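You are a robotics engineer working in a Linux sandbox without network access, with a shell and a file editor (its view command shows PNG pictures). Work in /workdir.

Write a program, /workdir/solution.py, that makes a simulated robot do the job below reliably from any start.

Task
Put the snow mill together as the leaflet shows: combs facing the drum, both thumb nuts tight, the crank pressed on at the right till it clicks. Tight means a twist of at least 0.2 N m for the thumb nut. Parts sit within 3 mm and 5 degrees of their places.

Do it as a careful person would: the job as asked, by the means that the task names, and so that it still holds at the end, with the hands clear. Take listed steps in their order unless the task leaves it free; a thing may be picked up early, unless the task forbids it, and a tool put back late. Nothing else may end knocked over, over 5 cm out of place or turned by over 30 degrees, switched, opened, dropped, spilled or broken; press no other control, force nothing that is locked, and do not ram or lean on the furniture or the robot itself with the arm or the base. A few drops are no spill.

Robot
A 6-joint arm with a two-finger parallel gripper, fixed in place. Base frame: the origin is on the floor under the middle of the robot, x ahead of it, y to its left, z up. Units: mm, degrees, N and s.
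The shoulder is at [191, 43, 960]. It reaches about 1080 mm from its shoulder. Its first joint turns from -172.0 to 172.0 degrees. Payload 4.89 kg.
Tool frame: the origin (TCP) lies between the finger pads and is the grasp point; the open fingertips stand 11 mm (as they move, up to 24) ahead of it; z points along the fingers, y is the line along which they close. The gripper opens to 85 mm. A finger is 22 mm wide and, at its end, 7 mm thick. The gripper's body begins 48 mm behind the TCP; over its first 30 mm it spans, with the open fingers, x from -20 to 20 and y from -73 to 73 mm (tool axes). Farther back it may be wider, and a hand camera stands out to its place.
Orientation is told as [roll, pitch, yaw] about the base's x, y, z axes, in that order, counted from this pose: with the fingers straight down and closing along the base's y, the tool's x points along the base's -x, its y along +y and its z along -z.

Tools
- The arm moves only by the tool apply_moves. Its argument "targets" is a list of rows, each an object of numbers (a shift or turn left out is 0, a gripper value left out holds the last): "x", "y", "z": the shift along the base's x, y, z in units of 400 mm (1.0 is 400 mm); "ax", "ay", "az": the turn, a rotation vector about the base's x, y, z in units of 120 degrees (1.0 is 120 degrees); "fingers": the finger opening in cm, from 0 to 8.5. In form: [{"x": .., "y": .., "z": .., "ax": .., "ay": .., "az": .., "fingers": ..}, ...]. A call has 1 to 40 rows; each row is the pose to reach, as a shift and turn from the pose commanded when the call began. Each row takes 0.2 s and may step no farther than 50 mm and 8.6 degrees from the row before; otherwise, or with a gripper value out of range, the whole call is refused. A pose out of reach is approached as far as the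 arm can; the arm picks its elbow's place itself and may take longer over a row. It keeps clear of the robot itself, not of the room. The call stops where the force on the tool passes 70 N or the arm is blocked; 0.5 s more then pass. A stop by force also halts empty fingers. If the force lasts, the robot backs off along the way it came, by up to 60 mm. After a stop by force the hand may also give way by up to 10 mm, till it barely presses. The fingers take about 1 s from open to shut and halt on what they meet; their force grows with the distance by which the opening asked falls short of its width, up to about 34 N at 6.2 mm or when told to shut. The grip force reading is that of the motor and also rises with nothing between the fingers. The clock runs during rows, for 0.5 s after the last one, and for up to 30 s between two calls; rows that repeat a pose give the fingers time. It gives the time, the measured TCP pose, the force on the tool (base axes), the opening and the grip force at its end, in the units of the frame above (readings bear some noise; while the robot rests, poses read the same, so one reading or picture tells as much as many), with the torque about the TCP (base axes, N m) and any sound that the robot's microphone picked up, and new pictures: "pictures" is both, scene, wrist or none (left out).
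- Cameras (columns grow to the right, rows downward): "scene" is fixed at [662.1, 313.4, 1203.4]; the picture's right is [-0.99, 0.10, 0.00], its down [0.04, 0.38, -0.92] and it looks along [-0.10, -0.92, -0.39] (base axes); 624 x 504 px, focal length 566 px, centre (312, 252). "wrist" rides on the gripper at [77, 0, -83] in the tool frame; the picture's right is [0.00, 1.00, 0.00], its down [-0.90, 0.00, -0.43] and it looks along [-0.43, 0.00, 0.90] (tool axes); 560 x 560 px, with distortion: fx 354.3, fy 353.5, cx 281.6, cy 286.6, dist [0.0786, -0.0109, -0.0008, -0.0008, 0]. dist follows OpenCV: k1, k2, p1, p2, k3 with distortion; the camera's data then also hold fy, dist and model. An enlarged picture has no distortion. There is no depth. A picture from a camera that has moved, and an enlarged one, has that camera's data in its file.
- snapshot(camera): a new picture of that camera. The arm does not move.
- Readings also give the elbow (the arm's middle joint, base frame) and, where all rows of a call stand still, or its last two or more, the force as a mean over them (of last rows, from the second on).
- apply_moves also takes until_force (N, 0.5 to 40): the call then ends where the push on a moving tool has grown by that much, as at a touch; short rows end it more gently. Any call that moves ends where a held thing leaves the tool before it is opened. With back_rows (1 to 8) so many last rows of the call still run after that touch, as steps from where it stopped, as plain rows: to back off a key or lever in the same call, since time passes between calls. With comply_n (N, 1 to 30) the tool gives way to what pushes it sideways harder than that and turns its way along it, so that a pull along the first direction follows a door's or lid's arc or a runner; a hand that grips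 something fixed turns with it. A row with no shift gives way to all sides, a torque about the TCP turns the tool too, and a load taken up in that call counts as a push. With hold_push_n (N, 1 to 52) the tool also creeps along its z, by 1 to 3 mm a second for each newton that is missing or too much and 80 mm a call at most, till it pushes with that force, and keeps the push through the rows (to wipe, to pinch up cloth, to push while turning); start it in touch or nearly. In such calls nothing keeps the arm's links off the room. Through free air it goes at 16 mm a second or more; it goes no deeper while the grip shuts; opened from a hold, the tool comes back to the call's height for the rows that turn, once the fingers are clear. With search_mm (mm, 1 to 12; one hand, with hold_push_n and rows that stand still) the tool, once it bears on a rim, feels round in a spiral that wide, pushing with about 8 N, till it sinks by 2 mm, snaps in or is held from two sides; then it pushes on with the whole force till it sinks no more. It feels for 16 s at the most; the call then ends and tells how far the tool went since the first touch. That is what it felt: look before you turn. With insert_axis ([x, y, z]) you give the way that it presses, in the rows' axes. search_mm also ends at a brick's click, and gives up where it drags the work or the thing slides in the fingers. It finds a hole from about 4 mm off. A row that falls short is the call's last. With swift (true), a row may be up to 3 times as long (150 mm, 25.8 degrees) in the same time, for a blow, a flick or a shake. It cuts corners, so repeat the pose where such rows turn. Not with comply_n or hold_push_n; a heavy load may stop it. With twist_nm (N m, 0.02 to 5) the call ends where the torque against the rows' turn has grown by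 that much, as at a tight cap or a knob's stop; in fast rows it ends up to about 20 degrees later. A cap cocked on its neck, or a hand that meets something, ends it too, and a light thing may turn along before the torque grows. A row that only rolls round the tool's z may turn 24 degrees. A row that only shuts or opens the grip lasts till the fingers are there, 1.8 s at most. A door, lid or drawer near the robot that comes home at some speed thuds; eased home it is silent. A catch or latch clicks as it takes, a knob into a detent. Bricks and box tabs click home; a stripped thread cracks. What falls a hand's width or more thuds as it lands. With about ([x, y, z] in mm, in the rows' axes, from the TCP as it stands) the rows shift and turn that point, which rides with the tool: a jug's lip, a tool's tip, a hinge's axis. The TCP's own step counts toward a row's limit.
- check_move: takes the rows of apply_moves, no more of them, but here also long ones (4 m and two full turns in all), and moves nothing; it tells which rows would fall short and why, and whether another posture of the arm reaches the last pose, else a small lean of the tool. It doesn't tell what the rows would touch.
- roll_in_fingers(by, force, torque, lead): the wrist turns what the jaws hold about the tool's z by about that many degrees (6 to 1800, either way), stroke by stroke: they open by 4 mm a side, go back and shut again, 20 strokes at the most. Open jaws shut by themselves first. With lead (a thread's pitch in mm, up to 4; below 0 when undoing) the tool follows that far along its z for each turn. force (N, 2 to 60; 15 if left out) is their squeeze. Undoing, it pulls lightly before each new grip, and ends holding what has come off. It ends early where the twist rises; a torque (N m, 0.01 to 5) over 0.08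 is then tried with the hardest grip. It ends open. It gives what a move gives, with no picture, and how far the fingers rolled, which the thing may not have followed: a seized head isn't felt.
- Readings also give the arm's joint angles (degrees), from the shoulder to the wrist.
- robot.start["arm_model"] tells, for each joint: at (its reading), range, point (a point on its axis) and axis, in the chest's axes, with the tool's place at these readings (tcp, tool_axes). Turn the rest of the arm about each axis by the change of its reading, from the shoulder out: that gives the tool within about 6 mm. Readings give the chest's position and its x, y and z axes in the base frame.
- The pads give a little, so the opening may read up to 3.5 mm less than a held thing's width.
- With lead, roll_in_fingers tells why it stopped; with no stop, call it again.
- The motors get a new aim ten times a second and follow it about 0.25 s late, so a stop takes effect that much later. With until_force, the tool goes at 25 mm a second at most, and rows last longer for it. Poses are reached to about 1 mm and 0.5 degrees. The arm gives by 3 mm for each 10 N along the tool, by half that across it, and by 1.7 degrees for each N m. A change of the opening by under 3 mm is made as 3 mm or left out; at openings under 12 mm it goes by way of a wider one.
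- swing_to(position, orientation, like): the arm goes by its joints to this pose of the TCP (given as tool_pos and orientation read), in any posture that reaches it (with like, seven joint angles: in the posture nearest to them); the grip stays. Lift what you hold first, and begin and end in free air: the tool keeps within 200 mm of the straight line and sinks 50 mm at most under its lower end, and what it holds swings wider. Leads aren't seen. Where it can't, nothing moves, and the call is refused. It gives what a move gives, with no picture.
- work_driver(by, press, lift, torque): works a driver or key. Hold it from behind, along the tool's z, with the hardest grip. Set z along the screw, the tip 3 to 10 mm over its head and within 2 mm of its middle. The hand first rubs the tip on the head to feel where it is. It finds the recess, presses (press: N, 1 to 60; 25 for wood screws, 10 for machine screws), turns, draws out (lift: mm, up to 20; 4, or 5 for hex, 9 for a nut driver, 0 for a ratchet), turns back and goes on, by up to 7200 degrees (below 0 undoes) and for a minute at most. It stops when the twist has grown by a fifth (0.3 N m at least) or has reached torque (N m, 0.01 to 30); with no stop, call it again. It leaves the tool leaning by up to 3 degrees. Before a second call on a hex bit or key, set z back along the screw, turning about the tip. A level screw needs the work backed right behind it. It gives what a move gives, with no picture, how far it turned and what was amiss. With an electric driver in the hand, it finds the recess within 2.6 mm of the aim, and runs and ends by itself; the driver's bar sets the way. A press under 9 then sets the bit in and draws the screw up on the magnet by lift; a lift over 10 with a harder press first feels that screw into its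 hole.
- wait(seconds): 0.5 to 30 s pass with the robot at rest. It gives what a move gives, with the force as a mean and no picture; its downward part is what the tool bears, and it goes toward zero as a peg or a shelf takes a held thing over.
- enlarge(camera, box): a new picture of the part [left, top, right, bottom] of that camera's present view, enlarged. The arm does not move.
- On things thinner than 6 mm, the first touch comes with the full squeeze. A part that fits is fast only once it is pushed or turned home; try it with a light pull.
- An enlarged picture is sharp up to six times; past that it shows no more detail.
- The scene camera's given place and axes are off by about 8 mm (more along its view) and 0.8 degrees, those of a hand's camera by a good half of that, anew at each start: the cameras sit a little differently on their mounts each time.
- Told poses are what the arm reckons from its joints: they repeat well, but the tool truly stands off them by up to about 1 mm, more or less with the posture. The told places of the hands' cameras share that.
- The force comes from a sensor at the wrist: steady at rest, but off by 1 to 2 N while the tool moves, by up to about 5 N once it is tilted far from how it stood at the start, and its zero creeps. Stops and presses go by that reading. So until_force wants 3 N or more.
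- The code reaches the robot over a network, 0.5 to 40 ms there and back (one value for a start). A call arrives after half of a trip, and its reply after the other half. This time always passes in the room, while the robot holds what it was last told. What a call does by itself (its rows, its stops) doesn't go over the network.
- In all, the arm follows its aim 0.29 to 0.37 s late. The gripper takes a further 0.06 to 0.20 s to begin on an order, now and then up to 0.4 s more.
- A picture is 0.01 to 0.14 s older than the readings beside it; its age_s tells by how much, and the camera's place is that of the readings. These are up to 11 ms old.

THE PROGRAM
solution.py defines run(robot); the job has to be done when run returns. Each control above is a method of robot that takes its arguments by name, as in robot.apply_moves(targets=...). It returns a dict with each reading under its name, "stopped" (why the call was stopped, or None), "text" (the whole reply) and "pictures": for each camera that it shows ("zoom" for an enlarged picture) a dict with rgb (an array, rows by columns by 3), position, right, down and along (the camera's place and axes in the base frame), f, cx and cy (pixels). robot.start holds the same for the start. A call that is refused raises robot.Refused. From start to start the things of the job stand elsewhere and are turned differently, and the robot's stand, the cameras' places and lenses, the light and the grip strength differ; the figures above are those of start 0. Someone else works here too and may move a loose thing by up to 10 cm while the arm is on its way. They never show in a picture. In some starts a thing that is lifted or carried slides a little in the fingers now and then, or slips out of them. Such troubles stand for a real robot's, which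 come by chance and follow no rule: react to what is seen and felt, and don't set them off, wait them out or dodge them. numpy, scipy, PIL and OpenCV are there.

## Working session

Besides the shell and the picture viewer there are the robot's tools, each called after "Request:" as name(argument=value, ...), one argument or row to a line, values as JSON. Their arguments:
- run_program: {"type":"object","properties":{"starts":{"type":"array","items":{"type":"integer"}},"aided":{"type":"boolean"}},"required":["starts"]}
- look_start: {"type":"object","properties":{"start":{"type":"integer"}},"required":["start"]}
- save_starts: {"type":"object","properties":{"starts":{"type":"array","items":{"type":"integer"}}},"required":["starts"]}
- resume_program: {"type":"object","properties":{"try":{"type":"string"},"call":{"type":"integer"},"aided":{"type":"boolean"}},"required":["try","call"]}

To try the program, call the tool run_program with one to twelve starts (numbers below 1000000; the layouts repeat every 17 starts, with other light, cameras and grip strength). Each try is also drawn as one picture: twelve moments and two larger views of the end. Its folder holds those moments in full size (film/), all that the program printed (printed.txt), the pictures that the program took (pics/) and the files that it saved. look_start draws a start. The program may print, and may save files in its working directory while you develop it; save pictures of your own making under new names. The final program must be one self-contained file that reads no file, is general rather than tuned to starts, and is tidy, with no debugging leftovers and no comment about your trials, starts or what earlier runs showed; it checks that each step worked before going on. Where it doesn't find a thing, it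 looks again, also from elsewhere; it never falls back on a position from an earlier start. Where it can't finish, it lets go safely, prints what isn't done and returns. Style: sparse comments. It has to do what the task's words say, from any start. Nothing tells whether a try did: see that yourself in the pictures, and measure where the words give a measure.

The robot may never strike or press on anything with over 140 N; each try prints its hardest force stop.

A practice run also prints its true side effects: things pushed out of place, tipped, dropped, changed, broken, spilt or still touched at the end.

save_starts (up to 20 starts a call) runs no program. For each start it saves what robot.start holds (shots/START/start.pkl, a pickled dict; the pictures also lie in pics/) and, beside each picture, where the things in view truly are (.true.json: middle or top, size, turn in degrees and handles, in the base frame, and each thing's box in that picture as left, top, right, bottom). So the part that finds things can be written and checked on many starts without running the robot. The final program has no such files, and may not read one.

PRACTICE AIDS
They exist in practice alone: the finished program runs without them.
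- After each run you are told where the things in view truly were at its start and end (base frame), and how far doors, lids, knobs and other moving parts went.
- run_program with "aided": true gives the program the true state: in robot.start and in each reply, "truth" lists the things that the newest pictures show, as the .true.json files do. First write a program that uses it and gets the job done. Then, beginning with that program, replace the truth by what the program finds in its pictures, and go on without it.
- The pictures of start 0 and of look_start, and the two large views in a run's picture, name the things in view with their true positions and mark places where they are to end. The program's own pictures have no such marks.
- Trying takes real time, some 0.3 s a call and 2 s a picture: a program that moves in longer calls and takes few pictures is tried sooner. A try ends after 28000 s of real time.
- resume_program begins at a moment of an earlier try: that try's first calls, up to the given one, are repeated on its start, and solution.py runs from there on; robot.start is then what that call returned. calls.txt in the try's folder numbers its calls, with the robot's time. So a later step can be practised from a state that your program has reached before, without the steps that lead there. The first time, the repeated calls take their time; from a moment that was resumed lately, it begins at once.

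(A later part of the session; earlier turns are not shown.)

Request:
run_program(
  starts=[115,117,118,131,132,133,134,135,149,151,152,128],
)

```text
start 115: the program ran to its end; ended at 1063 s after 612 calls; force stops 0; side effects: none; picture: runs/048_start115/film.png
truly, at the start (base frame, mm): snow screen middle [575.0, -222.0, 751.0], turned -51.0 degrees; snow drawer middle [777.0, -376.0, 766.0], turned -50.0 degrees; brass bearing middle [643.0, -383.0, 748.0], turned 139.0 degrees; bearing keeper middle [543.0, -316.0, 750.0], turned -144.0 degrees; steel comb middle [514.0, -355.0, 770.0], turned 132.0 degrees; brass bearing middle [591.0, -360.0, 748.0], turned -31.0 degrees; bearing keeper middle [385.0, -428.0, 750.0], turned -158.0 degrees; steel comb middle [441.0, -368.0, 770.0], turned 133.0 degrees; toothed drum middle [219.0, -577.0, 773.0], turned 127.0 degrees; mill hopper middle [443.0, -713.0, 765.0], turned 140.0 degrees; hopper lid middle [269.0, -657.0, 756.0], turned -130.0 degrees; thumb nut middle [649.0, -443.0, 749.0], turned -130.0 degrees; thumb nut middle [438.0, -451.0, 749.0], turned -46.0 degrees; mill crank middle [382.0, -579.0, 751.0], turned -117.0 degrees
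truly, at the end (base frame, mm): snow screen middle [547.0, -532.0, 817.0], turned -135.0 degrees; snow drawer middle [548.0, -534.0, 772.0], turned -135.0 degrees; brass bearing middle [523.0, -574.0, 832.0], turned -135.0 degrees; bearing keeper middle [543.0, -316.0, 750.0], turned -144.0 degrees; steel comb middle [572.0, -557.0, 848.0], turned 45.0 degrees; brass bearing middle [588.0, -509.0, 832.0], turned 45.0 degrees; bearing keeper middle [385.0, -428.0, 750.0], turned -158.0 degrees; steel comb middle [441.0, -368.0, 770.0], turned 133.0 degrees; toothed drum middle [219.0, -577.0, 773.0], turned 127.0 degrees; mill hopper middle [443.0, -713.0, 765.0], turned 140.0 degrees; hopper lid middle [269.0, -657.0, 756.0], turned -130.0 degrees; thumb nut middle [649.0, -443.0, 749.0], turned -130.0 degrees; thumb nut middle [654.0, -300.0, 749.0], turned -22.0 degrees; mill crank middle [382.0, -579.0, 751.0], turned -117.0 degrees; turntable platter middle [856.0, -191.0, 756.0], turned 45.0 degrees; leaflet middle [1229.0, -212.0, 873.0], turned -136.0 degrees
truly, parts that move: light switch rocker turns from -7 (shut) to 7 (open) degrees: 7 at the start, 7 to 7 on the way, 7 at the end
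   ! the comb is no longer there (call 280, view 42)
   ! no way to bring the comb to the mill (call 474, view 82)
   ! no way to bring the comb to the mill (call 503, view 88)
   ! no way to bring the comb to the mill (call 528, view 93)
   ! no way to bring the comb to the mill (call 538, view 95)
   ! no way to bring the comb to the mill (call 547, view 97)
   ! no way to bring the comb to the mill (call 556, view 99)
   ! no way to bring the comb to the mill (call 565, view 101)
   ! no way to bring the comb to the mill (call 574, view 103)
   ! no way to bring the comb to the mill (call 583, view 105)
   ! no way to bring the comb to the mill (call 592, view 107)
   ! no way to bring the comb to the mill (call 601, view 109)
   ! no way to bring the comb to the mill (call 610, view 111)
FAILED Stuck(Failed('no way to bring the comb to the mill')) [('_nattempt', 2102), ('attempt', 1995)]
Stopped: no way to bring the comb to the mill. Not fitted: front comb, drum, right keeper, left keeper, hopper, back thumb nut, front thumb nut, crank, lid
cpu 271

start 117: the program ran to its end; ended at 1663 s after 973 calls; force stops 0; side effects: none; picture: runs/048_start117/film.png
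truly, at the start (base frame, mm): snow screen middle [626.0, -652.0, 751.0], turned -75.0 degrees; snow drawer middle [493.0, -840.0, 766.0], turned -122.0 degrees; brass bearing middle [483.0, -709.0, 748.0], turned -115.0 degrees; bearing keeper middle [543.0, -570.0, 750.0], turned 125.0 degrees; steel comb middle [521.0, -456.0, 770.0], turned -42.0 degrees; brass bearing middle [533.0, -736.0, 748.0], turned -136.0 degrees; bearing keeper middle [235.0, -636.0, 750.0], turned -145.0 degrees; steel comb middle [445.0, -397.0, 770.0], turned -91.0 degrees; toothed drum middle [346.0, -284.0, 773.0], turned 46.0 degrees; mill hopper middle [179.0, -482.0, 765.0], turned 51.0 degrees; hopper lid middle [213.0, -327.0, 756.0], turned 151.0 degrees; thumb nut middle [490.0, -517.0, 749.0], turned -164.0 degrees; thumb nut middle [427.0, -488.0, 749.0], turned 55.0 degrees; mill crank middle [300.0, -413.0, 751.0], turned 140.0 degrees; light switch rocker middle [-166.0, -662.0, 1193.0], turned to 7.0 degrees (shut -7.0, open 7.0); leaflet middle [115.0, -728.0, 873.0], turned 139.0 degrees
truly, at the end (base frame, mm): snow screen middle [353.0, -582.0, 817.0], turned 135.0 degrees; snow drawer middle [351.0, -584.0, 772.0], turned 135.0 degrees; brass bearing middle [310.0, -558.0, 832.0], turned 135.0 degrees; bearing keeper middle [310.0, -558.0, 850.0], turned 135.0 degrees; brass bearing middle [376.0, -623.0, 832.0], turned 135.0 degrees; bearing keeper middle [376.0, -623.0, 850.0], turned -45.0 degrees; toothed drum middle [338.0, -585.0, 840.0], turned 45.0 degrees; mill hopper middle [343.0, -590.0, 885.0], turned -45.0 degrees; hopper lid middle [343.0, -590.0, 918.0], turned 134.0 degrees; thumb nut middle [261.0, -619.0, 873.0], turned 168.0 degrees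; thumb nut middle [425.0, -562.0, 873.0], turned 22.0 degrees; mill crank middle [278.0, -528.0, 808.0], turned -135.0 degrees; leaflet middle [115.0, -728.0, 873.0], turned 139.0 degrees
truly, parts that move: light switch rocker turns from -7 (shut) to 7 (open) degrees: 7 at the start, 7 to 7 on the way, 7 at the end
   ! the comb does not go in (call 390, view 46)
cpu 102

start 118: the program ran to its end; ended at 1662 s after 975 calls; force stops 0; side effects: none; picture: runs/048_start118/film.png
truly, at the start (base frame, mm): snow screen middle [532.0, -250.0, 751.0], turned -118.0 degrees; snow drawer middle [630.0, -522.0, 766.0], turned -36.0 degrees; brass bearing middle [505.0, -687.0, 748.0], turned 121.0 degrees; bearing keeper middle [630.0, -393.0, 750.0], turned -174.0 degrees; steel comb middle [431.0, -384.0, 770.0], turned -75.0 degrees; brass bearing middle [531.0, -465.0, 748.0], turned -136.0 degrees; bearing keeper middle [734.0, -479.0, 750.0], turned 111.0 degrees; steel comb middle [248.0, -444.0, 770.0], turned 16.0 degrees; toothed drum middle [175.0, -549.0, 773.0], turned 137.0 degrees; mill hopper middle [337.0, -800.0, 765.0], turned 90.0 degrees; hopper lid middle [170.0, -696.0, 756.0], turned -97.0 degrees; thumb nut middle [312.0, -476.0, 749.0], turned -47.0 degrees; thumb nut middle [334.0, -531.0, 749.0], turned 15.0 degrees; mill crank middle [262.0, -609.0, 751.0], turned -116.0 degrees
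truly, at the end (base frame, mm): snow screen middle [440.0, -567.0, 817.0], turned -135.0 degrees; snow drawer middle [442.0, -569.0, 772.0], turned -135.0 degrees; brass bearing middle [482.0, -543.0, 832.0], turned 45.0 degrees; bearing keeper middle [482.0, -543.0, 850.0], turned -135.0 degrees; toothed drum middle [443.0, -582.0, 840.0], turned 135.0 degrees; mill hopper middle [448.0, -575.0, 885.0], turned 45.0 degrees; hopper lid middle [449.0, -576.0, 918.0], turned -45.0 degrees; thumb nut middle [421.0, -494.0, 873.0], turned -60.0 degrees; thumb nut middle [477.0, -658.0, 873.0], turned 0.0 degrees; mill crank middle [386.0, -642.0, 808.0], turned -44.0 degrees; leaflet middle [739.0, -684.0, 873.0], turned -132.0 degrees; drum rest middle [180.0, -542.0, 757.0], turned -133.0 degrees
   ! the arm stopped short: stopped in row 2: the held thing left the tool; the commanded pose is now the measured one (call 183, view 26)
   ! the screen slipped out of the fingers (call 183, view 26)
   ! the arm stopped short: stopped in row 22: the held thing left the tool; the commanded pose is now the measured one (call 498, view 59)
   ! the keeper slipped out of the fingers (call 498, view 59)
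cpu 124

start 131: the program ran to its end; ended at 1719 s after 1021 calls; force stops 0; side effects: none; picture: runs/048_start131/film.png
truly, at the start (base frame, mm): snow screen middle [809.0, -345.0, 751.0], turned 44.0 degrees; snow drawer middle [913.0, -446.0, 766.0], turned -134.0 degrees; brass bearing middle [861.0, -297.0, 748.0], turned 44.0 degrees; bearing keeper middle [821.0, -541.0, 750.0], turned 11.0 degrees; steel comb middle [562.0, -376.0, 770.0], turned 12.0 degrees; brass bearing middle [777.0, -434.0, 748.0], turned 37.0 degrees; bearing keeper middle [735.0, -476.0, 750.0], turned -128.0 degrees; steel comb middle [505.0, -499.0, 770.0], turned 125.0 degrees; toothed drum middle [350.0, -562.0, 773.0], turned 137.0 degrees; mill hopper middle [576.0, -744.0, 765.0], turned 33.0 degrees; hopper lid middle [362.0, -692.0, 756.0], turned -123.0 degrees; thumb nut middle [641.0, -424.0, 749.0], turned -85.0 degrees; thumb nut middle [580.0, -461.0, 749.0], turned -129.0 degrees; mill crank middle [465.0, -586.0, 751.0], turned -128.0 degrees; drum rest middle [355.0, -554.0, 757.0], turned -133.0 degrees
truly, at the end (base frame, mm): snow screen middle [653.0, -566.0, 817.0], turned -135.0 degrees; snow drawer middle [654.0, -569.0, 772.0], turned -135.0 degrees; brass bearing middle [694.0, -544.0, 832.0], turned 45.0 degrees; bearing keeper middle [694.0, -544.0, 850.0], turned 45.0 degrees; toothed drum middle [656.0, -582.0, 840.0], turned 135.0 degrees; mill hopper middle [661.0, -576.0, 885.0], turned 45.0 degrees; hopper lid middle [661.0, -576.0, 918.0], turned -135.0 degrees; thumb nut middle [633.0, -494.0, 873.0], turned -111.0 degrees; thumb nut middle [689.0, -658.0, 873.0], turned -140.0 degrees; mill crank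 middle [598.0, -641.0, 808.0], turned -44.0 degrees; leaflet middle [856.0, -793.0, 873.0], turned -136.0 degrees
   ! the drawer was missed by the fingers (call 140, view 22)
cpu 91

start 132: the program ran to its end; ended at 1819 s after 840 calls; force stops 0; side effects: none; picture: runs/048_start132/film.png
truly, at the start (base frame, mm): snow screen middle [575.0, -223.0, 751.0], turned -51.0 degrees; snow drawer middle [777.0, -376.0, 766.0], turned -50.0 degrees; brass bearing middle [643.0, -384.0, 748.0], turned 139.0 degrees; bearing keeper middle [543.0, -317.0, 750.0], turned -144.0 degrees; steel comb middle [514.0, -355.0, 770.0], turned 132.0 degrees; brass bearing middle [591.0, -360.0, 748.0], turned -31.0 degrees; bearing keeper middle [385.0, -428.0, 750.0], turned -158.0 degrees; steel comb middle [441.0, -368.0, 770.0], turned 133.0 degrees; toothed drum middle [219.0, -577.0, 773.0], turned 127.0 degrees; mill hopper middle [443.0, -713.0, 765.0], turned 140.0 degrees; hopper lid middle [268.0, -657.0, 756.0], turned -130.0 degrees; thumb nut middle [649.0, -444.0, 749.0], turned -130.0 degrees; thumb nut middle [437.0, -451.0, 749.0], turned -46.0 degrees; mill crank middle [382.0, -579.0, 751.0], turned -117.0 degrees; drum rest middle [226.0, -571.0, 757.0], turned -143.0 degrees
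truly, at the end (base frame, mm): snow screen middle [546.0, -532.0, 817.0], turned -135.0 degrees; snow drawer middle [548.0, -534.0, 772.0], turned -135.0 degrees; bearing keeper middle [543.0, -317.0, 750.0], turned -144.0 degrees; steel comb middle [572.0, -557.0, 848.0], turned 45.0 degrees; brass bearing middle [588.0, -509.0, 832.0], turned 45.0 degrees; bearing keeper middle [385.0, -428.0, 750.0], turned -158.0 degrees; steel comb middle [441.0, -368.0, 770.0], turned 133.0 degrees; toothed drum middle [219.0, -577.0, 773.0], turned 127.0 degrees; mill hopper middle [443.0, -713.0, 765.0], turned 140.0 degrees; hopper lid middle [268.0, -657.0, 756.0], turned -130.0 degrees; thumb nut middle [649.0, -444.0, 749.0], turned -130.0 degrees; thumb nut middle [654.0, -300.0, 749.0], turned -28.0 degrees; mill crank middle [382.0, -579.0, 751.0], turned -117.0 degrees; leaflet middle [1201.0, -248.0, 873.0], turned -134.0 degrees; turntable platter middle [856.0, -191.0, 756.0], turned 45.0 degrees; turntable base middle [1021.0, -24.0, 764.0], turned -135.0 degrees
   ! the comb is no longer there (call 297, view 40)
   ! the comb is no longer there (call 458, view 77)
   ! no way to bring the comb to the mill (call 504, view 87)
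   ! no way to bring the comb to the mill (call 550, view 97)
   ! no way to bring the comb to the mill (call 579, view 103)
   ! no way to bring the comb to the mill (call 604, view 109)
   ! no way to bring the comb to the mill (call 650, view 119)
   ! no way to bring the comb to the mill (call 709, view 133)
   ! no way to bring the comb to the mill (call 755, view 143)
   ! no way to bring the comb to the mill (call 784, view 149)
   ! no way to bring the comb to the mill (call 813, view 155)
   ! no way to bring the comb to the mill (call 838, view 161)
FAILED Stuck(Failed('no way to bring the comb to the mill')) [('_nattempt', 2102), ('attempt', 1995)]
Stopped: no way to bring the comb to the mill. Not fitted: front comb, drum, right keeper, left keeper, hopper, back thumb nut, front thumb nut, crank, lid
cpu 638

start 133: the program ran to its end; ended at 1453 s after 865 calls; force stops 0; side effects: none; picture: runs/048_start133/film.png
truly, at the start (base frame, mm): snow screen middle [596.0, -368.0, 751.0], turned 44.0 degrees; snow drawer middle [760.0, -447.0, 766.0], turned 40.0 degrees; brass bearing middle [521.0, -264.0, 748.0], turned 107.0 degrees; bearing keeper middle [568.0, -464.0, 750.0], turned -160.0 degrees; steel comb middle [400.0, -462.0, 770.0], turned 145.0 degrees; brass bearing middle [439.0, -347.0, 748.0], turned -41.0 degrees; bearing keeper middle [611.0, -205.0, 750.0], turned 53.0 degrees; steel comb middle [261.0, -520.0, 770.0], turned 142.0 degrees; toothed drum middle [173.0, -620.0, 773.0], turned 151.0 degrees; mill hopper middle [421.0, -769.0, 765.0], turned 77.0 degrees; hopper lid middle [242.0, -700.0, 756.0], turned -122.0 degrees; thumb nut middle [430.0, -427.0, 749.0], turned 135.0 degrees; thumb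 nut middle [361.0, -504.0, 749.0], turned 107.0 degrees; mill crank middle [341.0, -630.0, 751.0], turned -139.0 degrees; speed knob middle [813.0, 0.0, 750.0], turned 45.0 degrees; turntable platter middle [820.0, -226.0, 756.0], turned 45.0 degrees
truly, at the end (base frame, mm): snow screen middle [511.0, -567.0, 817.0], turned -135.0 degrees; snow drawer middle [512.0, -570.0, 772.0], turned -135.0 degrees; brass bearing middle [553.0, -544.0, 832.0], turned 45.0 degrees; bearing keeper middle [553.0, -544.0, 850.0], turned -135.0 degrees; toothed drum middle [514.0, -582.0, 840.0], turned 135.0 degrees; mill hopper middle [520.0, -576.0, 885.0], turned 45.0 degrees; hopper lid middle [520.0, -576.0, 918.0], turned -135.0 degrees; thumb nut middle [491.0, -494.0, 873.0], turned 119.0 degrees; thumb nut middle [548.0, -658.0, 873.0], turned 94.0 degrees; mill crank middle [456.0, -641.0, 808.0], turned -45.0 degrees; leaflet middle [734.0, -791.0, 873.0], turned -135.0 degrees
truly, parts that move: light switch rocker turns from -7 (shut) to 7 (open) degrees: 7 at the start, 7 to 7 on the way, 7 at the end
cpu 61

start 134: the program ran to its end; ended at 1651 s after 987 calls; force stops 0; side effects: none; picture: runs/048_start134/film.png
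truly, at the start (base frame, mm): snow screen middle [626.0, -652.0, 751.0], turned -75.0 degrees; snow drawer middle [493.0, -840.0, 766.0], turned -122.0 degrees; brass bearing middle [483.0, -709.0, 748.0], turned -115.0 degrees; bearing keeper middle [543.0, -570.0, 750.0], turned 125.0 degrees; steel comb middle [521.0, -456.0, 770.0], turned -42.0 degrees; brass bearing middle [533.0, -736.0, 748.0], turned -136.0 degrees; bearing keeper middle [235.0, -636.0, 750.0], turned -145.0 degrees; steel comb middle [445.0, -397.0, 770.0], turned -91.0 degrees; toothed drum middle [346.0, -284.0, 773.0], turned 46.0 degrees; mill hopper middle [179.0, -482.0, 765.0], turned 51.0 degrees; hopper lid middle [213.0, -327.0, 756.0], turned 151.0 degrees; thumb nut middle [490.0, -517.0, 749.0], turned -164.0 degrees; thumb nut middle [427.0, -488.0, 749.0], turned 55.0 degrees; mill crank middle [300.0, -413.0, 751.0], turned 140.0 degrees; drum rest middle [353.0, -289.0, 757.0], turned 136.0 degrees; leaflet middle [115.0, -728.0, 873.0], turned 139.0 degrees
truly, at the end (base frame, mm): snow screen middle [352.0, -582.0, 817.0], turned 135.0 degrees; snow drawer middle [350.0, -583.0, 772.0], turned 135.0 degrees; brass bearing middle [376.0, -623.0, 832.0], turned 135.0 degrees; bearing keeper middle [310.0, -558.0, 850.0], turned 135.0 degrees; brass bearing middle [310.0, -558.0, 832.0], turned 135.0 degrees; bearing keeper middle [376.0, -623.0, 850.0], turned -45.0 degrees; toothed drum middle [338.0, -585.0, 840.0], turned 45.0 degrees; mill hopper middle [344.0, -591.0, 885.0], turned -45.0 degrees; hopper lid middle [344.0, -591.0, 918.0], turned 135.0 degrees; thumb nut middle [425.0, -562.0, 873.0], turned -165.0 degrees; thumb nut middle [261.0, -619.0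, 873.0], turned 20.0 degrees; mill crank middle [279.0, -527.0, 808.0], turned -134.0 degrees; leaflet middle [115.0, -728.0, 873.0], turned 139.0 degrees
truly, parts that move: light switch rocker turns from -7 (shut) to 7 (open) degrees: 7 at the start, 7 to 7 on the way, 7 at the end
   ! the keeper was missed by the fingers (call 482, view 56)
cpu 126

start 135: the program ran to its end; ended at 1552 s after 892 calls; force stops 0; side effects: none; picture: runs/048_start135/film.png
truly, at the start (base frame, mm): snow screen middle [532.0, -250.0, 751.0], turned -118.0 degrees; snow drawer middle [630.0, -522.0, 766.0], turned -36.0 degrees; brass bearing middle [505.0, -687.0, 748.0], turned 121.0 degrees; bearing keeper middle [630.0, -393.0, 750.0], turned -174.0 degrees; steel comb middle [431.0, -384.0, 770.0], turned -75.0 degrees; brass bearing middle [531.0, -465.0, 748.0], turned -136.0 degrees; bearing keeper middle [734.0, -479.0, 750.0], turned 111.0 degrees; steel comb middle [248.0, -444.0, 770.0], turned 16.0 degrees; toothed drum middle [175.0, -549.0, 773.0], turned 137.0 degrees; mill hopper middle [337.0, -800.0, 765.0], turned 90.0 degrees; hopper lid middle [170.0, -696.0, 756.0], turned -97.0 degrees; thumb nut middle [312.0, -476.0, 749.0], turned -47.0 degrees; thumb nut middle [334.0, -531.0, 749.0], turned 15.0 degrees; mill crank middle [262.0, -609.0, 751.0], turned -116.0 degrees; turntable platter middle [749.0, -226.0, 756.0], turned 45.0 degrees
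truly, at the end (base frame, mm): snow screen middle [440.0, -568.0, 817.0], turned -135.0 degrees; snow drawer middle [442.0, -569.0, 772.0], turned -135.0 degrees; brass bearing middle [482.0, -544.0, 832.0], turned 45.0 degrees; bearing keeper middle [482.0, -544.0, 850.0], turned -135.0 degrees; toothed drum middle [443.0, -582.0, 840.0], turned 135.0 degrees; mill hopper middle [448.0, -577.0, 885.0], turned 45.0 degrees; hopper lid middle [449.0, -576.0, 918.0], turned -45.0 degrees; thumb nut middle [477.0, -658.0, 873.0], turned -65.0 degrees; thumb nut middle [421.0, -494.0, 873.0], turned 32.0 degrees; mill crank middle [386.0, -642.0, 808.0], turned -45.0 degrees; leaflet middle [740.0, -684.0, 873.0], turned -132.0 degrees; drum rest middle [180.0, -542.0, 757.0], turned -133.0 degrees
truly, parts that move: light switch rocker turns from -7 (shut) to 7 (open) degrees: 7 at the start, 7 to 7 on the way, 7 at the end
   ! the arm stopped short: stopped in row 6: the held thing left the tool; the commanded pose is now the measured one (call 828, view 77)
   ! the lid slipped out of the fingers (call 828, view 77)
cpu 104

start 149: the program ran to its end; ended at 2606 s after 1484 calls; force stops 0; side effects: none; picture: runs/048_start149/film.png
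truly, at the start (base frame, mm): snow screen middle [575.0, -223.0, 751.0], turned -51.0 degrees; snow drawer middle [777.0, -376.0, 766.0], turned -50.0 degrees; brass bearing middle [643.0, -384.0, 748.0], turned 139.0 degrees; bearing keeper middle [543.0, -317.0, 750.0], turned -144.0 degrees; steel comb middle [514.0, -355.0, 770.0], turned 132.0 degrees; brass bearing middle [591.0, -360.0, 748.0], turned -31.0 degrees; bearing keeper middle [385.0, -428.0, 750.0], turned -158.0 degrees; steel comb middle [441.0, -368.0, 770.0], turned 133.0 degrees; toothed drum middle [219.0, -577.0, 773.0], turned 127.0 degrees; mill hopper middle [443.0, -713.0, 765.0], turned 140.0 degrees; hopper lid middle [268.0, -657.0, 756.0], turned -130.0 degrees; thumb nut middle [649.0, -444.0, 749.0], turned -130.0 degrees; thumb nut middle [437.0, -451.0, 749.0], turned -46.0 degrees; mill crank middle [382.0, -579.0, 751.0], turned -117.0 degrees; drum rest middle [226.0, -571.0, 757.0], turned -143.0 degrees
truly, at the end (base frame, mm): snow screen middle [547.0, -532.0, 817.0], turned -135.0 degrees; snow drawer middle [548.0, -534.0, 772.0], turned -135.0 degrees; brass bearing middle [587.0, -508.0, 832.0], turned -135.0 degrees; bearing keeper middle [587.0, -508.0, 850.0], turned -135.0 degrees; toothed drum middle [549.0, -547.0, 840.0], turned 135.0 degrees; mill hopper middle [555.0, -541.0, 885.0], turned -135.0 degrees; hopper lid middle [555.0, -541.0, 918.0], turned -135.0 degrees; thumb nut middle [527.0, -459.0, 873.0], turned 6.0 degrees; thumb nut middle [583.0, -623.0, 873.0], turned -60.0 degrees; mill crank middle [490.0, -606.0, 808.0], turned -23.0 degrees; leaflet middle [799.0, -639.0, 873.0], turned -132.0 degrees
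truly, parts that move: light switch rocker turns from -7 (shut) to 7 (open) degrees: 7 at the start, 7 to 7 on the way, 7 at the end
   ! the bearing was missed by the fingers (call 199, view 28)
   ! the arm stopped short: stopped in row 2: the held thing left the tool; the commanded pose is now the measured one (call 293, view 39)
   ! the bearing slipped out of the fingers (call 293, view 39)
   ! the arm stopped short: stopped in row 10: the held thing left the tool; the commanded pose is now the measured one (call 683, view 106)
   ! the keeper slipped out of the fingers (call 683, view 106)
   ! the arm stopped short: stopped in row 4: the held thing left the tool; the commanded pose is now the measured one (call 813, view 121)
   ! the hopper slipped out of the fingers (call 813, view 121)
   ! the arm stopped short: stopped in row 13: the held thing left the tool; the commanded pose is now the measured one (call 897, view 132)
   ! the thumb nut slipped out of the fingers (call 897, view 132)
   ! the arm stopped short: stopped in row 8: the held thing left the tool; the commanded pose is now the measured one (call 944, view 139)
   ! the thumb nut slipped out of the fingers (call 944, view 139)
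   ! the thumb nut does not go in (call 1050, view 148)
   ! the arm stopped short: stopped in row 1: the held thing left the tool; the commanded pose is now the measured one (call 1163, view 152)
   ! the thumb nut slipped out of the fingers (call 1163, view 152)
   ! the arm stopped short: stopped in row 2: the held thing left the tool; the commanded pose is now the measured one (call 1419, view 172)
   ! the lid slipped out of the fingers (call 1419, view 172)
cpu 438

start 151: the program ran to its end; ended at 1601 s after 910 calls; force stops 0; side effects: none; picture: runs/048_start151/film.png
truly, at the start (base frame, mm): snow screen middle [626.0, -652.0, 751.0], turned -75.0 degrees; snow drawer middle [493.0, -840.0, 766.0], turned -122.0 degrees; brass bearing middle [483.0, -709.0, 748.0], turned -115.0 degrees; bearing keeper middle [543.0, -570.0, 750.0], turned 125.0 degrees; steel comb middle [521.0, -456.0, 770.0], turned -42.0 degrees; brass bearing middle [533.0, -736.0, 748.0], turned -136.0 degrees; bearing keeper middle [235.0, -636.0, 750.0], turned -145.0 degrees; steel comb middle [445.0, -397.0, 770.0], turned -91.0 degrees; toothed drum middle [346.0, -284.0, 773.0], turned 46.0 degrees; mill hopper middle [179.0, -482.0, 765.0], turned 51.0 degrees; hopper lid middle [213.0, -327.0, 756.0], turned 151.0 degrees; thumb nut middle [490.0, -517.0, 749.0], turned -164.0 degrees; thumb nut middle [427.0, -488.0, 749.0], turned 55.0 degrees; mill crank middle [300.0, -413.0, 751.0], turned 140.0 degrees; light switch rocker middle [-166.0, -662.0, 1193.0], turned to 7.0 degrees (shut -7.0, open 7.0); leaflet middle [115.0, -728.0, 873.0], turned 139.0 degrees
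truly, at the end (base frame, mm): snow screen middle [352.0, -582.0, 817.0], turned 135.0 degrees; snow drawer middle [351.0, -583.0, 772.0], turned 134.0 degrees; brass bearing middle [376.0, -623.0, 832.0], turned 135.0 degrees; bearing keeper middle [376.0, -623.0, 850.0], turned -45.0 degrees; toothed drum middle [338.0, -585.0, 840.0], turned 45.0 degrees; mill hopper middle [343.0, -590.0, 885.0], turned -45.0 degrees; hopper lid middle [343.0, -591.0, 918.0], turned 135.0 degrees; thumb nut middle [261.0, -619.0, 873.0], turned 177.0 degrees; thumb nut middle [425.0, -562.0, 873.0], turned 15.0 degrees; mill crank middle [279.0, -526.0, 808.0], turned -134.0 degrees; leaflet middle [115.0, -728.0, 873.0], turned 139.0 degrees
truly, parts that move: light switch rocker turns from -7 (shut) to 7 (open) degrees: 7 at the start, 7 to 7 on the way, 7 at the end
   ! the thumb nut was missed by the fingers (call 105, view 24)
cpu 125

start 152: the program ran to its end; ended at 1467 s after 864 calls; force stops 0; side effects: none; picture: runs/048_start152/film.png
truly, at the start (base frame, mm): snow screen middle [532.0, -250.0, 751.0], turned -118.0 degrees; snow drawer middle [630.0, -522.0, 766.0], turned -36.0 degrees; brass bearing middle [505.0, -687.0, 748.0], turned 121.0 degrees; bearing keeper middle [630.0, -393.0, 750.0], turned -174.0 degrees; steel comb middle [431.0, -384.0, 770.0], turned -75.0 degrees; brass bearing middle [531.0, -465.0, 748.0], turned -136.0 degrees; bearing keeper middle [734.0, -479.0, 750.0], turned 111.0 degrees; steel comb middle [248.0, -444.0, 770.0], turned 16.0 degrees; toothed drum middle [175.0, -549.0, 773.0], turned 137.0 degrees; mill hopper middle [337.0, -800.0, 765.0], turned 90.0 degrees; hopper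 lid middle [170.0, -696.0, 756.0], turned -97.0 degrees; thumb nut middle [312.0, -476.0, 749.0], turned -47.0 degrees; thumb nut middle [334.0, -531.0, 749.0], turned 15.0 degrees; mill crank middle [262.0, -609.0, 751.0], turned -116.0 degrees; turntable platter middle [749.0, -226.0, 756.0], turned 45.0 degrees; speed knob middle [742.0, 0.0, 750.0], turned 45.0 degrees
truly, at the end (base frame, mm): snow screen middle [440.0, -568.0, 817.0], turned -135.0 degrees; snow drawer middle [442.0, -569.0, 772.0], turned -135.0 degrees; brass bearing middle [482.0, -544.0, 832.0], turned 45.0 degrees; bearing keeper middle [482.0, -544.0, 850.0], turned -135.0 degrees; toothed drum middle [443.0, -582.0, 840.0], turned 135.0 degrees; mill hopper middle [448.0, -576.0, 885.0], turned 45.0 degrees; hopper lid middle [448.0, -576.0, 918.0], turned -45.0 degrees; thumb nut middle [477.0, -658.0, 873.0], turned -68.0 degrees; thumb nut middle [421.0, -494.0, 873.0], turned 2.0 degrees; mill crank middle [385.0, -641.0, 808.0], turned -43.0 degrees; leaflet middle [739.0, -684.0, 873.0], turned -132.0 degrees; drum rest middle [180.0, -542.0, 757.0], turned -133.0 degrees
cpu 77

start 128: the program ran to its end; ended at 1979 s after 1149 calls; force stops 0; side effects: none; picture: runs/048_start128/film.png
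truly, at the start (base frame, mm): snow screen middle [346.0, -304.0, 751.0], turned 2.0 degrees; snow drawer middle [439.0, -409.0, 766.0], turned -36.0 degrees; brass bearing middle [308.0, -426.0, 748.0], turned 70.0 degrees; bearing keeper middle [450.0, -592.0, 750.0], turned 42.0 degrees; steel comb middle [213.0, -377.0, 770.0], turned -161.0 degrees; brass bearing middle [360.0, -462.0, 748.0], turned 6.0 degrees; bearing keeper middle [379.0, -647.0, 750.0], turned 124.0 degrees; steel comb middle [115.0, -471.0, 770.0], turned 118.0 degrees; toothed drum middle [38.0, -555.0, 773.0], turned 134.0 degrees; mill hopper middle [226.0, -788.0, 765.0], turned -131.0 degrees; hopper lid middle [48.0, -713.0, 756.0], turned -117.0 degrees; thumb nut middle [200.0, -503.0, 749.0], turned 50.0 degrees; thumb nut middle [164.0, -648.0, 749.0], turned -126.0 degrees; mill crank middle [114.0, -585.0, 751.0], turned -133.0 degrees; turntable platter middle [608.0, -226.0, 756.0], turned 45.0 degrees
truly, at the end (base frame, mm): snow screen middle [299.0, -567.0, 817.0], turned -135.0 degrees; snow drawer middle [300.0, -570.0, 772.0], turned -135.0 degrees; brass bearing middle [340.0, -543.0, 832.0], turned 45.0 degrees; bearing keeper middle [340.0, -543.0, 850.0], turned -135.0 degrees; toothed drum middle [302.0, -581.0, 840.0], turned 135.0 degrees; mill hopper middle [307.0, -576.0, 885.0], turned -135.0 degrees; hopper lid middle [307.0, -576.0, 918.0], turned -45.0 degrees; thumb nut middle [279.0, -494.0, 873.0], turned 45.0 degrees; thumb nut middle [336.0, -658.0, 873.0], turned -120.0 degrees; mill crank middle [243.0, -640.0, 808.0], turned -43.0 degrees; leaflet middle [560.0, -699.0, 873.0], turned -139.0 degrees; drum rest middle [44.0, -549.0, 757.0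], turned -136.0 degrees
   ! the bearing slipped out of the fingers (call 199, view 28)
   ! the arm stopped short: stopped in row 1: the held thing left the tool; the commanded pose is now the measured one (call 200, view 28)
   ! the bearing is no longer there (call 259, view 37)
   ! the arm stopped short: stopped in row 8: the held thing left the tool; the commanded pose is now the measured one (call 447, view 58)
   ! the comb slipped out of the fingers (call 447, view 58)
   ! the arm stopped short: stopped in row 14: the held thing left the tool; the commanded pose is now the measured one (call 523, view 67)
   ! the comb slipped out of the fingers (call 523, view 67)
cpu 236
```

```bash
cd /workdir && for s in 115 132 149; do echo == $s; head -16 runs/048_start$s/search.txt | cut -c1-200; done; cat dev/common.py; cat dev/truth.py | head -30; ls shots | tr '\n' ' '
```

```text
== 115
  search hopper 6 [[0.79 0.4  0.39 0.38 0.27]
 [1.   1.   1.   1.   1.  ]]

  search lid 6 [[0.93 0.31 0.3  0.29 0.28]
 [1.   1.   1.   1.   1.  ]]

  search drawer 6 [[0.89 0.89 0.89 0.43 0.43]
 [1.   1.   1.   1.   1.  ]]

  search screen 6 [[0.88 0.88 0.42 0.34 0.33]
 [1.   1.   1.   1.   1.  ]]

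  search drum rest 6 [[0.56 0.34 0.31 0.29 0.28]
 [1.   1.   1.   1.   1.  ]]

  search drum 6 [[0.47 0.47 0.21 0.2  0.18]
== 132
  search hopper 6 [[0.83 0.43 0.39 0.37 0.28]
 [1.   1.   1.   1.   1.  ]]

  search lid 6 [[0.91 0.34 0.33 0.31 0.3 ]
 [1.   1.   1.   1.   1.  ]]

  search drawer 6 [[0.88 0.88 0.54 0.43 0.42]
 [1.   1.   1.   1.   1.  ]]

  search screen 6 [[0.83 0.83 0.4  0.31 0.31]
 [1.   1.   1.   1.   1.  ]]

  search drum rest 6 [[0.6  0.42 0.38 0.38 0.32]
 [1.   1.   1.   1.   1.  ]]

  search drum 6 [[0.51 0.51 0.24 0.23 0.23]
== 149
  search hopper 6 [[0.8  0.41 0.4  0.38 0.29]
 [1.   1.   1.   1.   1.  ]]

  search lid 6 [[0.92 0.33 0.3  0.29 0.28]
 [1.   1.   1.   1.   1.  ]]

  search drawer 6 [[0.87 0.87 0.87 0.48 0.42]
 [1.   1.   1.   1.   1.  ]]

  search screen 6 [[0.8  0.43 0.41 0.27 0.27]
 [1.   1.   1.   1.   1.  ]]

  search drum rest 6 [[0.57 0.37 0.37 0.34 0.33]
 [1.   1.   1.   1.   1.  ]]

  search drum 6 [[0.46 0.41 0.27 0.24 0.22]
import sys,pickle,json,time,glob
def load(files='abc'):
    g={'trace':print}
    exec(compile(''.join(open(f).read() for f in sorted(glob.glob('/workdir/src/[%s]_*.py'%files))),'sol','exec'),g); return g
import numpy as np, cv2
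np.set_printoptions(suppress=True,linewidth=190,precision=2)
def rundir(k):
    return sorted(glob.glob(f'/workdir/runs/*{k}'))[-1]
def views(g,k):
    L=pickle.load(open(rundir(k)+'/log.pkl','rb'))
    class Lazy(dict):
        def __missing__(s,i):
            v=L['views'][i]; v['jpg']=v['jpg'] if 'jpg' in v else np.fromfile(rundir(k)+'/views.bin',np.uint8,v['at'][1],offset=v['at'][0]); s[i]=g['View'](dict(rgb=cv2.imdecode(v['jpg'],1),f=v['f'],cx=v['cx'],cy=v['cy']),v['camera'],v['tool'],v['width']); s[i].id=i; return s[i]
    return Lazy(),L
def overlay(g,v,things,scale=1.0,gain=True,text=''):
    im=v.rgb.astype(np.float32)
    if gain: im=255*(im/max(60,np.percentile(im,99.5))).clip(0,1)**.75
    im=cv2.resize(np.uint8(im),None,fx=scale,fy=scale,interpolation=cv2.INTER_CUBIC if scale>1 else cv2.INTER_AREA)
    for k,(m,T,*c) in enumerate(things):
        o=g['Outline'](v,m,T,hand=m not in [x[0] for x in v.hand()])
        if len(o.points):
            for p in (o.project(g['inv'](v.camera)@T)[0]+.5)*scale: im[int(p[1]),int(p[0])]=c[0] if c else (255,0,255)
    cv2.putText(im,text,(4,14),0,.45,(255,255,0)); return im
def sheet(ims,n,out='/workdir/v/t.png'):
    h=max(i.shape[0] for i in ims); w=max(i.shape[1] for i in ims); S=np.zeros((h*((len(ims)+n-1)//n),w*n,3),np.uint8)
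    for k,i in enumerate(ims): S[k//n*h:k//n*h+i.shape[0],k%n*w:k%n*w+i.shape[1]]=i
    cv2.imwrite(out,S[...,::-1])
import json,glob
from lay import MOD,tpose
def truth(s):
    th={}
    for c in ('scene','wrist'):
        for t in json.load(open(f'/workdir/shots/{s%17}/pics/000_{c}.true.json'))['things']: th[(t['name'],tuple(t['centre']))]=t
    return [(t['name'],tpose(t)[1]) for t in th.values() if t['name'] in MOD]
0 1 10 11 12 13 14 15 16 2 3 4 5 6 7 8 9 
```

```bash
cd /workdir && sed -n '/^class TableMap/,$p' src/c_vision.py; sed -n '/comb does not go in/,+12p' runs/048_start117/log.txt | cut -c1-200; grep -B16 "comb does not go in" runs/048_start117/log.txt | cut -c1-200; grep -B14 -A8 "nut does not go in" runs/048_start149/log.txt | cut -c1-200
```

```text
class TableMap:
    """Pictures laid onto level planes over a patch of the table, for finding shapes at any place and turn."""

    STEP, BINS, MARGIN = 2.0, 12, 60

    def __init__(self, views, origin, xs, ys, others=()):
        self.views, self.origin, self.corner = views, origin, np.array([xs[0], ys[0]])
        self.size = tuple(int(2 * (high - low) / self.STEP) for low, high in (xs, ys))
        self.clear = [1 - cv2.dilate(v.mask(list(others) + v.hand()), np.ones((7, 7))) for v in views]
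        self.levels = {}

    def laid(self, height):
        """Each picture on the plane at this height, with a mask of where it shows that plane."""
        for view, clear in zip(self.views, self.clear):
            A = inv(view.camera) @ self.origin @ pose(*self.corner, height)
            K = np.array([[view.f, 0, view.centre[0]], [0, view.f, view.centre[1]], [0, 0, 1]])
            H = K @ np.c_[A[:3, :2] * self.STEP / 2, A[:3, 3]]
            size, flags = self.size, cv2.WARP_INVERSE_MAP | cv2.INTER_LINEAR
            seen = cv2.erode(cv2.warpPerspective(clear, H, size, flags=flags), np.ones((5, 5)))
            yield view, cv2.warpPerspective(view.image, H, size, flags=flags), seen.astype(np.float32)

    def level(self, height):
        if height not in self.levels:
            total, count = 0.0, 0.35
            for view, image, seen in self.laid(height):
                total = total + direction_field(image, 3.5 * view.grain, 0.8)[::2, ::2] * seen[::2, ::2, None]
                count = count + seen[::2, ::2]
            field = np.pad(total / count[..., None], ((self.MARGIN,) * 2,) * 2 + ((0, 0),))
            angles = np.arange(self.BINS) * 2 * np.pi / self.BINS
            self.levels[height] = [np.int8(field @ np.float32([np.cos(a), np.sin(a)]) * 100) for a in angles]
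        return self.levels[height]

    def clumps(self):
        """Where sharp edges crowd together, the densest place first."""
        total, count = np.zeros(self.size[::-1]), 0.35
        for _, image, seen in self.laid(12):
            total, count = total + np.linalg.norm(direction_field(image, 16, 0.8), axis=2) * seen, count + seen
        density = cv2.GaussianBlur(total / count, (0, 0), 12)
        peaks = np.argwhere((density == ndimage.maximum_filter(density, 41)) & (density > 0.1))
        return [self.corner + self.STEP / 2 * p[::-1] for p in sorted(peaks, key=lambda p: -density[tuple(p)])]

    def find(self, model, lying, period, count):
        """The likeliest poses of a model that lies as given and looks the same after each period of turn."""
        index = model.showing(carry(inv(lying), [0.3, 0.2, 3000]))
        points, along = carry(lying, model.points[index]), model.tangents[index] @ lying[:3, :3].T
        share = np.cumsum(model.weights[index] * (np.hypot(*along[:, :2].T) > 0.6))
        pick = np.searchsorted(share, (np.arange(90) + 0.5) / 90 * share[-1])
        points, along = points[pick], along[pick]
        centre = carry(lying, model.middle) * [1, 1, 0]
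        planes = [self.level(int(round(z / 4)) * 4) for z in points[:, 2]]
        rows, cols = np.array(planes[0][0].shape) - 2 * self.MARGIN
        yaws = np.linspace(0, period, int(np.ceil(period / np.clip(170 / model.radius, 2.5, 8))), endpoint=False)
        peaks = []
        for sector in np.array_split(yaws, max(1, period // 90)):
            best, turn = np.full((rows, cols), -30000, np.int16), np.zeros((rows, cols), np.float32)
            for yaw in sector:
                cells = np.int32(np.round(carry(pose(yaw=yaw), points - centre)[:, :2] / self.STEP)) + self.MARGIN
                bins = np.round((np.degrees(np.arctan2(along[:, 1], along[:, 0])) + yaw + 90) / 180 * self.BINS)
                score = np.zeros((rows, cols), np.int16)
                for plane, (c, r), b in zip(planes, cells, np.int32(bins) % self.BINS):
                    score += plane[b][r:r + rows, c:c + cols]
                turn[score > best] = yaw
                best = np.maximum(best, score)
            r, c = np.nonzero((best == ndimage.maximum_filter(best, 7)) & (best > 700))
            peaks += zip(best[r, c], self.corner[0] + self.STEP * c, self.corner[1] + self.STEP * r, turn[r, c])
        peaks.sort(reverse=True)
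        return [self.origin @ placed(model, lying, x, y, 0, yaw) for _, x, y, yaw in peaks[:count]]


def teal(rgb):
    hue, saturation, value = np.moveaxis(cv2.cvtColor(cv2.GaussianBlur(rgb, (0, 0), 1), cv2.COLOR_RGB2HSV), -1, 0)
    return (hue > 76) & (hue < 100) & (saturation > 75) & (value > 14)


def colours(views, model, T, others=()):
    """A placed model's pixels, and how bright each is beside what lies around the model."""
    pixels, shades = [np.zeros((0, 3))], [np.zeros(0)]
    for view in views:
        own, hidden = view.mask([(model, T)]), view.mask(view.hand())
        ring = cv2.dilate(own, np.ones((31, 31))) > (own | hidden)
        for other, O in others:
            if np.linalg.norm(carry(O, other.middle) - view.camera[:3, 3]) < np.linalg.norm((T - view.camera)[:3, 3]):
                hidden |= view.mask([(other, O)])
        if ring.any():
            pixels.append(view.image[own > hidden])
            shades.append(pixels[-1].sum(1) / (np.percentile(view.image[ring].sum(1), 70) + 1))
    return np.vstack(pixels), np.concatenate(shades)


def brassy(pixels, _):
    _, green, blue = pixels[pixels.min(1) < 235].T
    return np.sum((green - blue) / (green + blue + 20) > 0.19) / (len(green) + 1)


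def dark(pixels, shades):
    return np.sum(shades < 0.62) / (len(shades) + 1) - brassy(pixels, shades)


def around(model, T, poses):
    """T moved by each of these motions about the model's middle."""
    middle = pose(*carry(T, model.middle))
    return middle @ poses @ inv(middle) @ T


def apart(model, A, B):
    """How far apart a model's middle is at two poses."""
    return np.linalg.norm(carry(A, model.middle) - carry(B, model.middle))


def propped(views, model, T, others):
    """The pose near T of a part that may lie askew on something."""
    for search, blur in ((grid((0, 4, 2), (1, 4, 2), (2, 10, 2)), 1.2), (grid((3, 20, 4), (4, 20, 4), (5, 8, 4)), 1.0),
                         (grid((0, 2, 1), (1, 2, 1), (2, 3, 1)), 0.8), (grid((3, 6, 2), (4, 6, 2), (5, 4, 2)), 0.6)):
        T = best_match(views, model, T, around(model, T, search), others, blur)[0]
    return refine(views, model, T, [1.5, 1.5, 2, 3, 3, 3], others)[0]


def sighting(view, model, T):
    """Where a model stands by this one picture, however the camera may be off."""
    axes = shifted(view.camera, carry(T, model.middle) - view.camera[:3, 3])
    for search, blur in ((grid((0, 16, 2), (1, 16, 2), (2, 16, 4)), 1.5),
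                         (grid((0, 2, 1), (1, 2, 1), (2, 4, 2), (5, 2, 1)), 0.6)):
        T = best_match([view], model, T, axes @ search @ inv(axes) @ T, blur=blur)[0]
    return refine([view], model, T, [2, 2, 3, 0.8, 0.8, 0.8], reaches=(2, 1.5, 1, 0.6, 0.3), axes=axes)


def calibration(views, pads, mill, mount):
    """The mill's pose and the hand camera's mount that suit pictures of the mill and of the finger pads."""
    def remount(mount):
        for view in views + pads:
            view.camera = view.tool @ mount

    def misfit(x):
        goal = carry(mill @ twist(x[6:]), marks)
        misses = [(carry(tool @ mount @ twist(x[:6]) @ T, marks) - goal) * support ** 2 for tool, T, support in seen]
        return np.r_[np.ravel(misses), x / [4, 4, 4, 0.8, 0.8, 0.8, 8, 8, 10, 0.12, 0.12, 1.5]]

    def place(x):
        eye, moved = inv(mount @ twist(x[:6])), mill @ twist(x[6:12])
        return ([eye @ inv(view.tool) @ shifted(moved, play) for view, play in zip(views, x[13:].reshape(-1, 3))]
                + [eye @ np.diag([1, 1 + x[12] / 100, 1, 1])] * len(pads))

    def pad_outlines():
        return [Outline(view, gripper(view.width), view.tool, hand=False) for view in pads]

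    marks = MILL.corners[::25]
    seen = [(view.tool, inv(view.camera) @ T, support) for view in views for T, support in [sighting(view, MILL, mill)]]
    x = optimize.least_squares(misfit, np.zeros(12), loss="soft_l1").x
    mount, mill = mount @ twist(x[:6]), mill @ twist(x[6:])
    remount(mount)
    # Turning about the vertical leaves the camera's height open: the pads settle it.
    lifts = grid((2, 16, 0.5))
    lift = lifts[np.argmax(sum(o.match(o.view.tool @ lifts, 0.4) for o in pad_outlines()))]
    mount, mill = inv(lift) @ mount, lift @ mill
    for reaches in ((1.5, 1, 0.7), (0.7, 0.4, 0.2)):
        remount(mount)
        sigma = [2, 2, 2, 0.5, 0.5, 0.5, 2, 2, 2, 0.1, 0.1, 0.5, 0.5] + [0.2] * 3 * len(views)
        x, support = adjust([Outline(view, MILL, mill) for view in views] + pad_outlines(), place, sigma, reaches)
        mount, mill = mount @ twist(x[:6]), mill @ twist(x[6:12])
    return mill, mount, support
   ! the comb does not go in (call 390, view 46)
  regard [0.34 0.68 0.55] [ 0.13  0.16 -0.4   0.53  0.16 -0.  ] [-0.38 -0.1  -2.4 ]
  mill [-0.18 -0.26 -0.05  0.   -0.02 -0.06] 0.76
  lower [0. 0.] [ 1.68  0.6   3.53 -0.01 -0.37  0.28]
  confirm comb [-0.1  -0.66  2.16 -1.34 -0.32 -0.77] 0.67 0.57
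  == step 5 call 408 view 49
fetch comb 1.3 0 20
  locate comb 0.7 [-0.12 -0.11  0.05  0.01  0.    0.2 ]
  grip comb 4.1 4 [-0.7  0.6  0.4]
  regard [0.34 0.73 0.64] [-0.11 -0.12  0.2  -0.16 -0.42  0.24] [-0.18  0.43 -1.42]
  mill [-0.05  0.53 -0.13  0.02  0.02 -0.01] 0.77
  lower [0. 0.] [ 0.3   0.35  0.31  0.55 -0.04 -0.11]
  confirm comb [ 0.84  0.58  1.    0.39 -0.67  0.78] 0.76 0.55
  confirm bearing [ 0.29 -0.05  0.36 -0.05 -0.01  0.09] 0.95 0.46
  == step 4 call 320 view 43
fetch comb 0.1 0 20
  locate comb 0.67 [-0.55 -0.45 -0.06 -0.01  0.01 -0.1 ]
  grip comb 4.1 4 [-0.7 -0.2  0.6]
  regard [0.34 0.47 0.54] [-2.33  0.14  7.81 -0.15  1.14  0.1 ] [-0.5   0.31 -1.54]
  mill [-0.28 -0.2  -0.04 -0.02  0.   -0.11] 0.72
  lower [0. 0.] [-0.48 -0.8  38.6  -0.1   0.19  0.03]
  lower [-0.55  0.  ] [ 0.51  0.06 37.51 -0.09 -0.01  0.13]
  lower [ 0.   -0.55] [ 0.79  0.77 37.61 -0.09 -0.01  0.13]
  lower [0.   0.55] [ 0.37 -1.06 38.91 -0.09 -0.01  0.33]
  lower [0.55 0.  ] [-0.84  0.39 38.91 -0.1   0.09 -0.17]
  lower [-0.55 -0.55] [ 0.64  0.18 37.5  -0.2   0.09 -0.18]
  lower [-0.55  0.55] [ 0.8  -0.52 39.13 -0.09 -0.21 -0.07]
  lower [ 0.55 -0.55] [-0.34 -0.09 38.91  0.   -0.01 -0.07]
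  lower [0.55 0.55] [-0.69 -0.59 39.11 -0.1   0.09  0.03]
   ! the comb does not go in (call 390, view 46)
fetch thumb nut 0.1 0 43.2
  locate thumb nut 0.81 [ 0.2  -0.05 -0.14  0.01 -0.01 -1.75]
  grip thumb nut 25.3 27.2 [-0.7  0.2  1.4]
  regard [0.49 0.62 0.56] [-0.35 -0.08 -0.03  0.06  0.35  0.01] [-0.97 -0.05  0.58]
  mill [-0.08  0.01  0.02 -0.   -0.   -0.02] 0.63
  lower [0. 0.] [ 0.07 -0.3   8.87 -0.14 -0.3  -0.06]
  lower [-0.55  0.  ] [-0.04 -0.04  8.97 -0.07 -0.01 -0.05]
  lower [ 0.   -0.55] [-0.1  -0.3   9.47 -0.04  0.09  0.25]
  lower [0.   0.55] [-0.18 -0.32  9.77 -0.07 -0.01  0.35]
  lower [0.55 0.  ] [ 0.58 -0.23 11.78 -0.07 -0.01 -0.05]
  lower [-0.55 -0.55] [-0.37 -0.67  9.87  0.05  0.06  0.45]
  lower [-0.55  0.55] [-0.33  0.25  9.77  0.27  0.11  0.35]
  lower [ 0.55 -0.55] [ 0.11 -0.37  9.88 -0.38 -0.03 -0.06]
  lower [0.55 0.55] [ 0.59  0.54 12.88 -0.09  0.31 -0.05]
   ! the thumb nut does not go in (call 1050, view 148)
  regard [0.49 0.6  0.64] [-0.06  0.    2.91 -0.04  0.72  0.  ] [-0.31 -0.17  0.13]
  mill [-0.08  0.02  0.02 -0.    0.   -0.03] 0.65
  lower [0. 0.] [ 0.05 -0.28  7.17 -0.29 -0.01 -0.05]
  span 160 -150 7.189709363276279
  stroke -150 150 [-0.7  0.8  0.7] [-0.06, -0.08, 0.0] 24.8
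  stroke -150 460 [-1.3  0.2  0.8] [0.0, -0.14, -0.02] 24.8
  stroke -150 769 [1.6 2.3 0.3] [-0.05, -0.07, 0.01] 24.8
  stroke -150 1079 [-1.2  0.6  3.4] [0.03, -0.1, 0.0] 24.8
```

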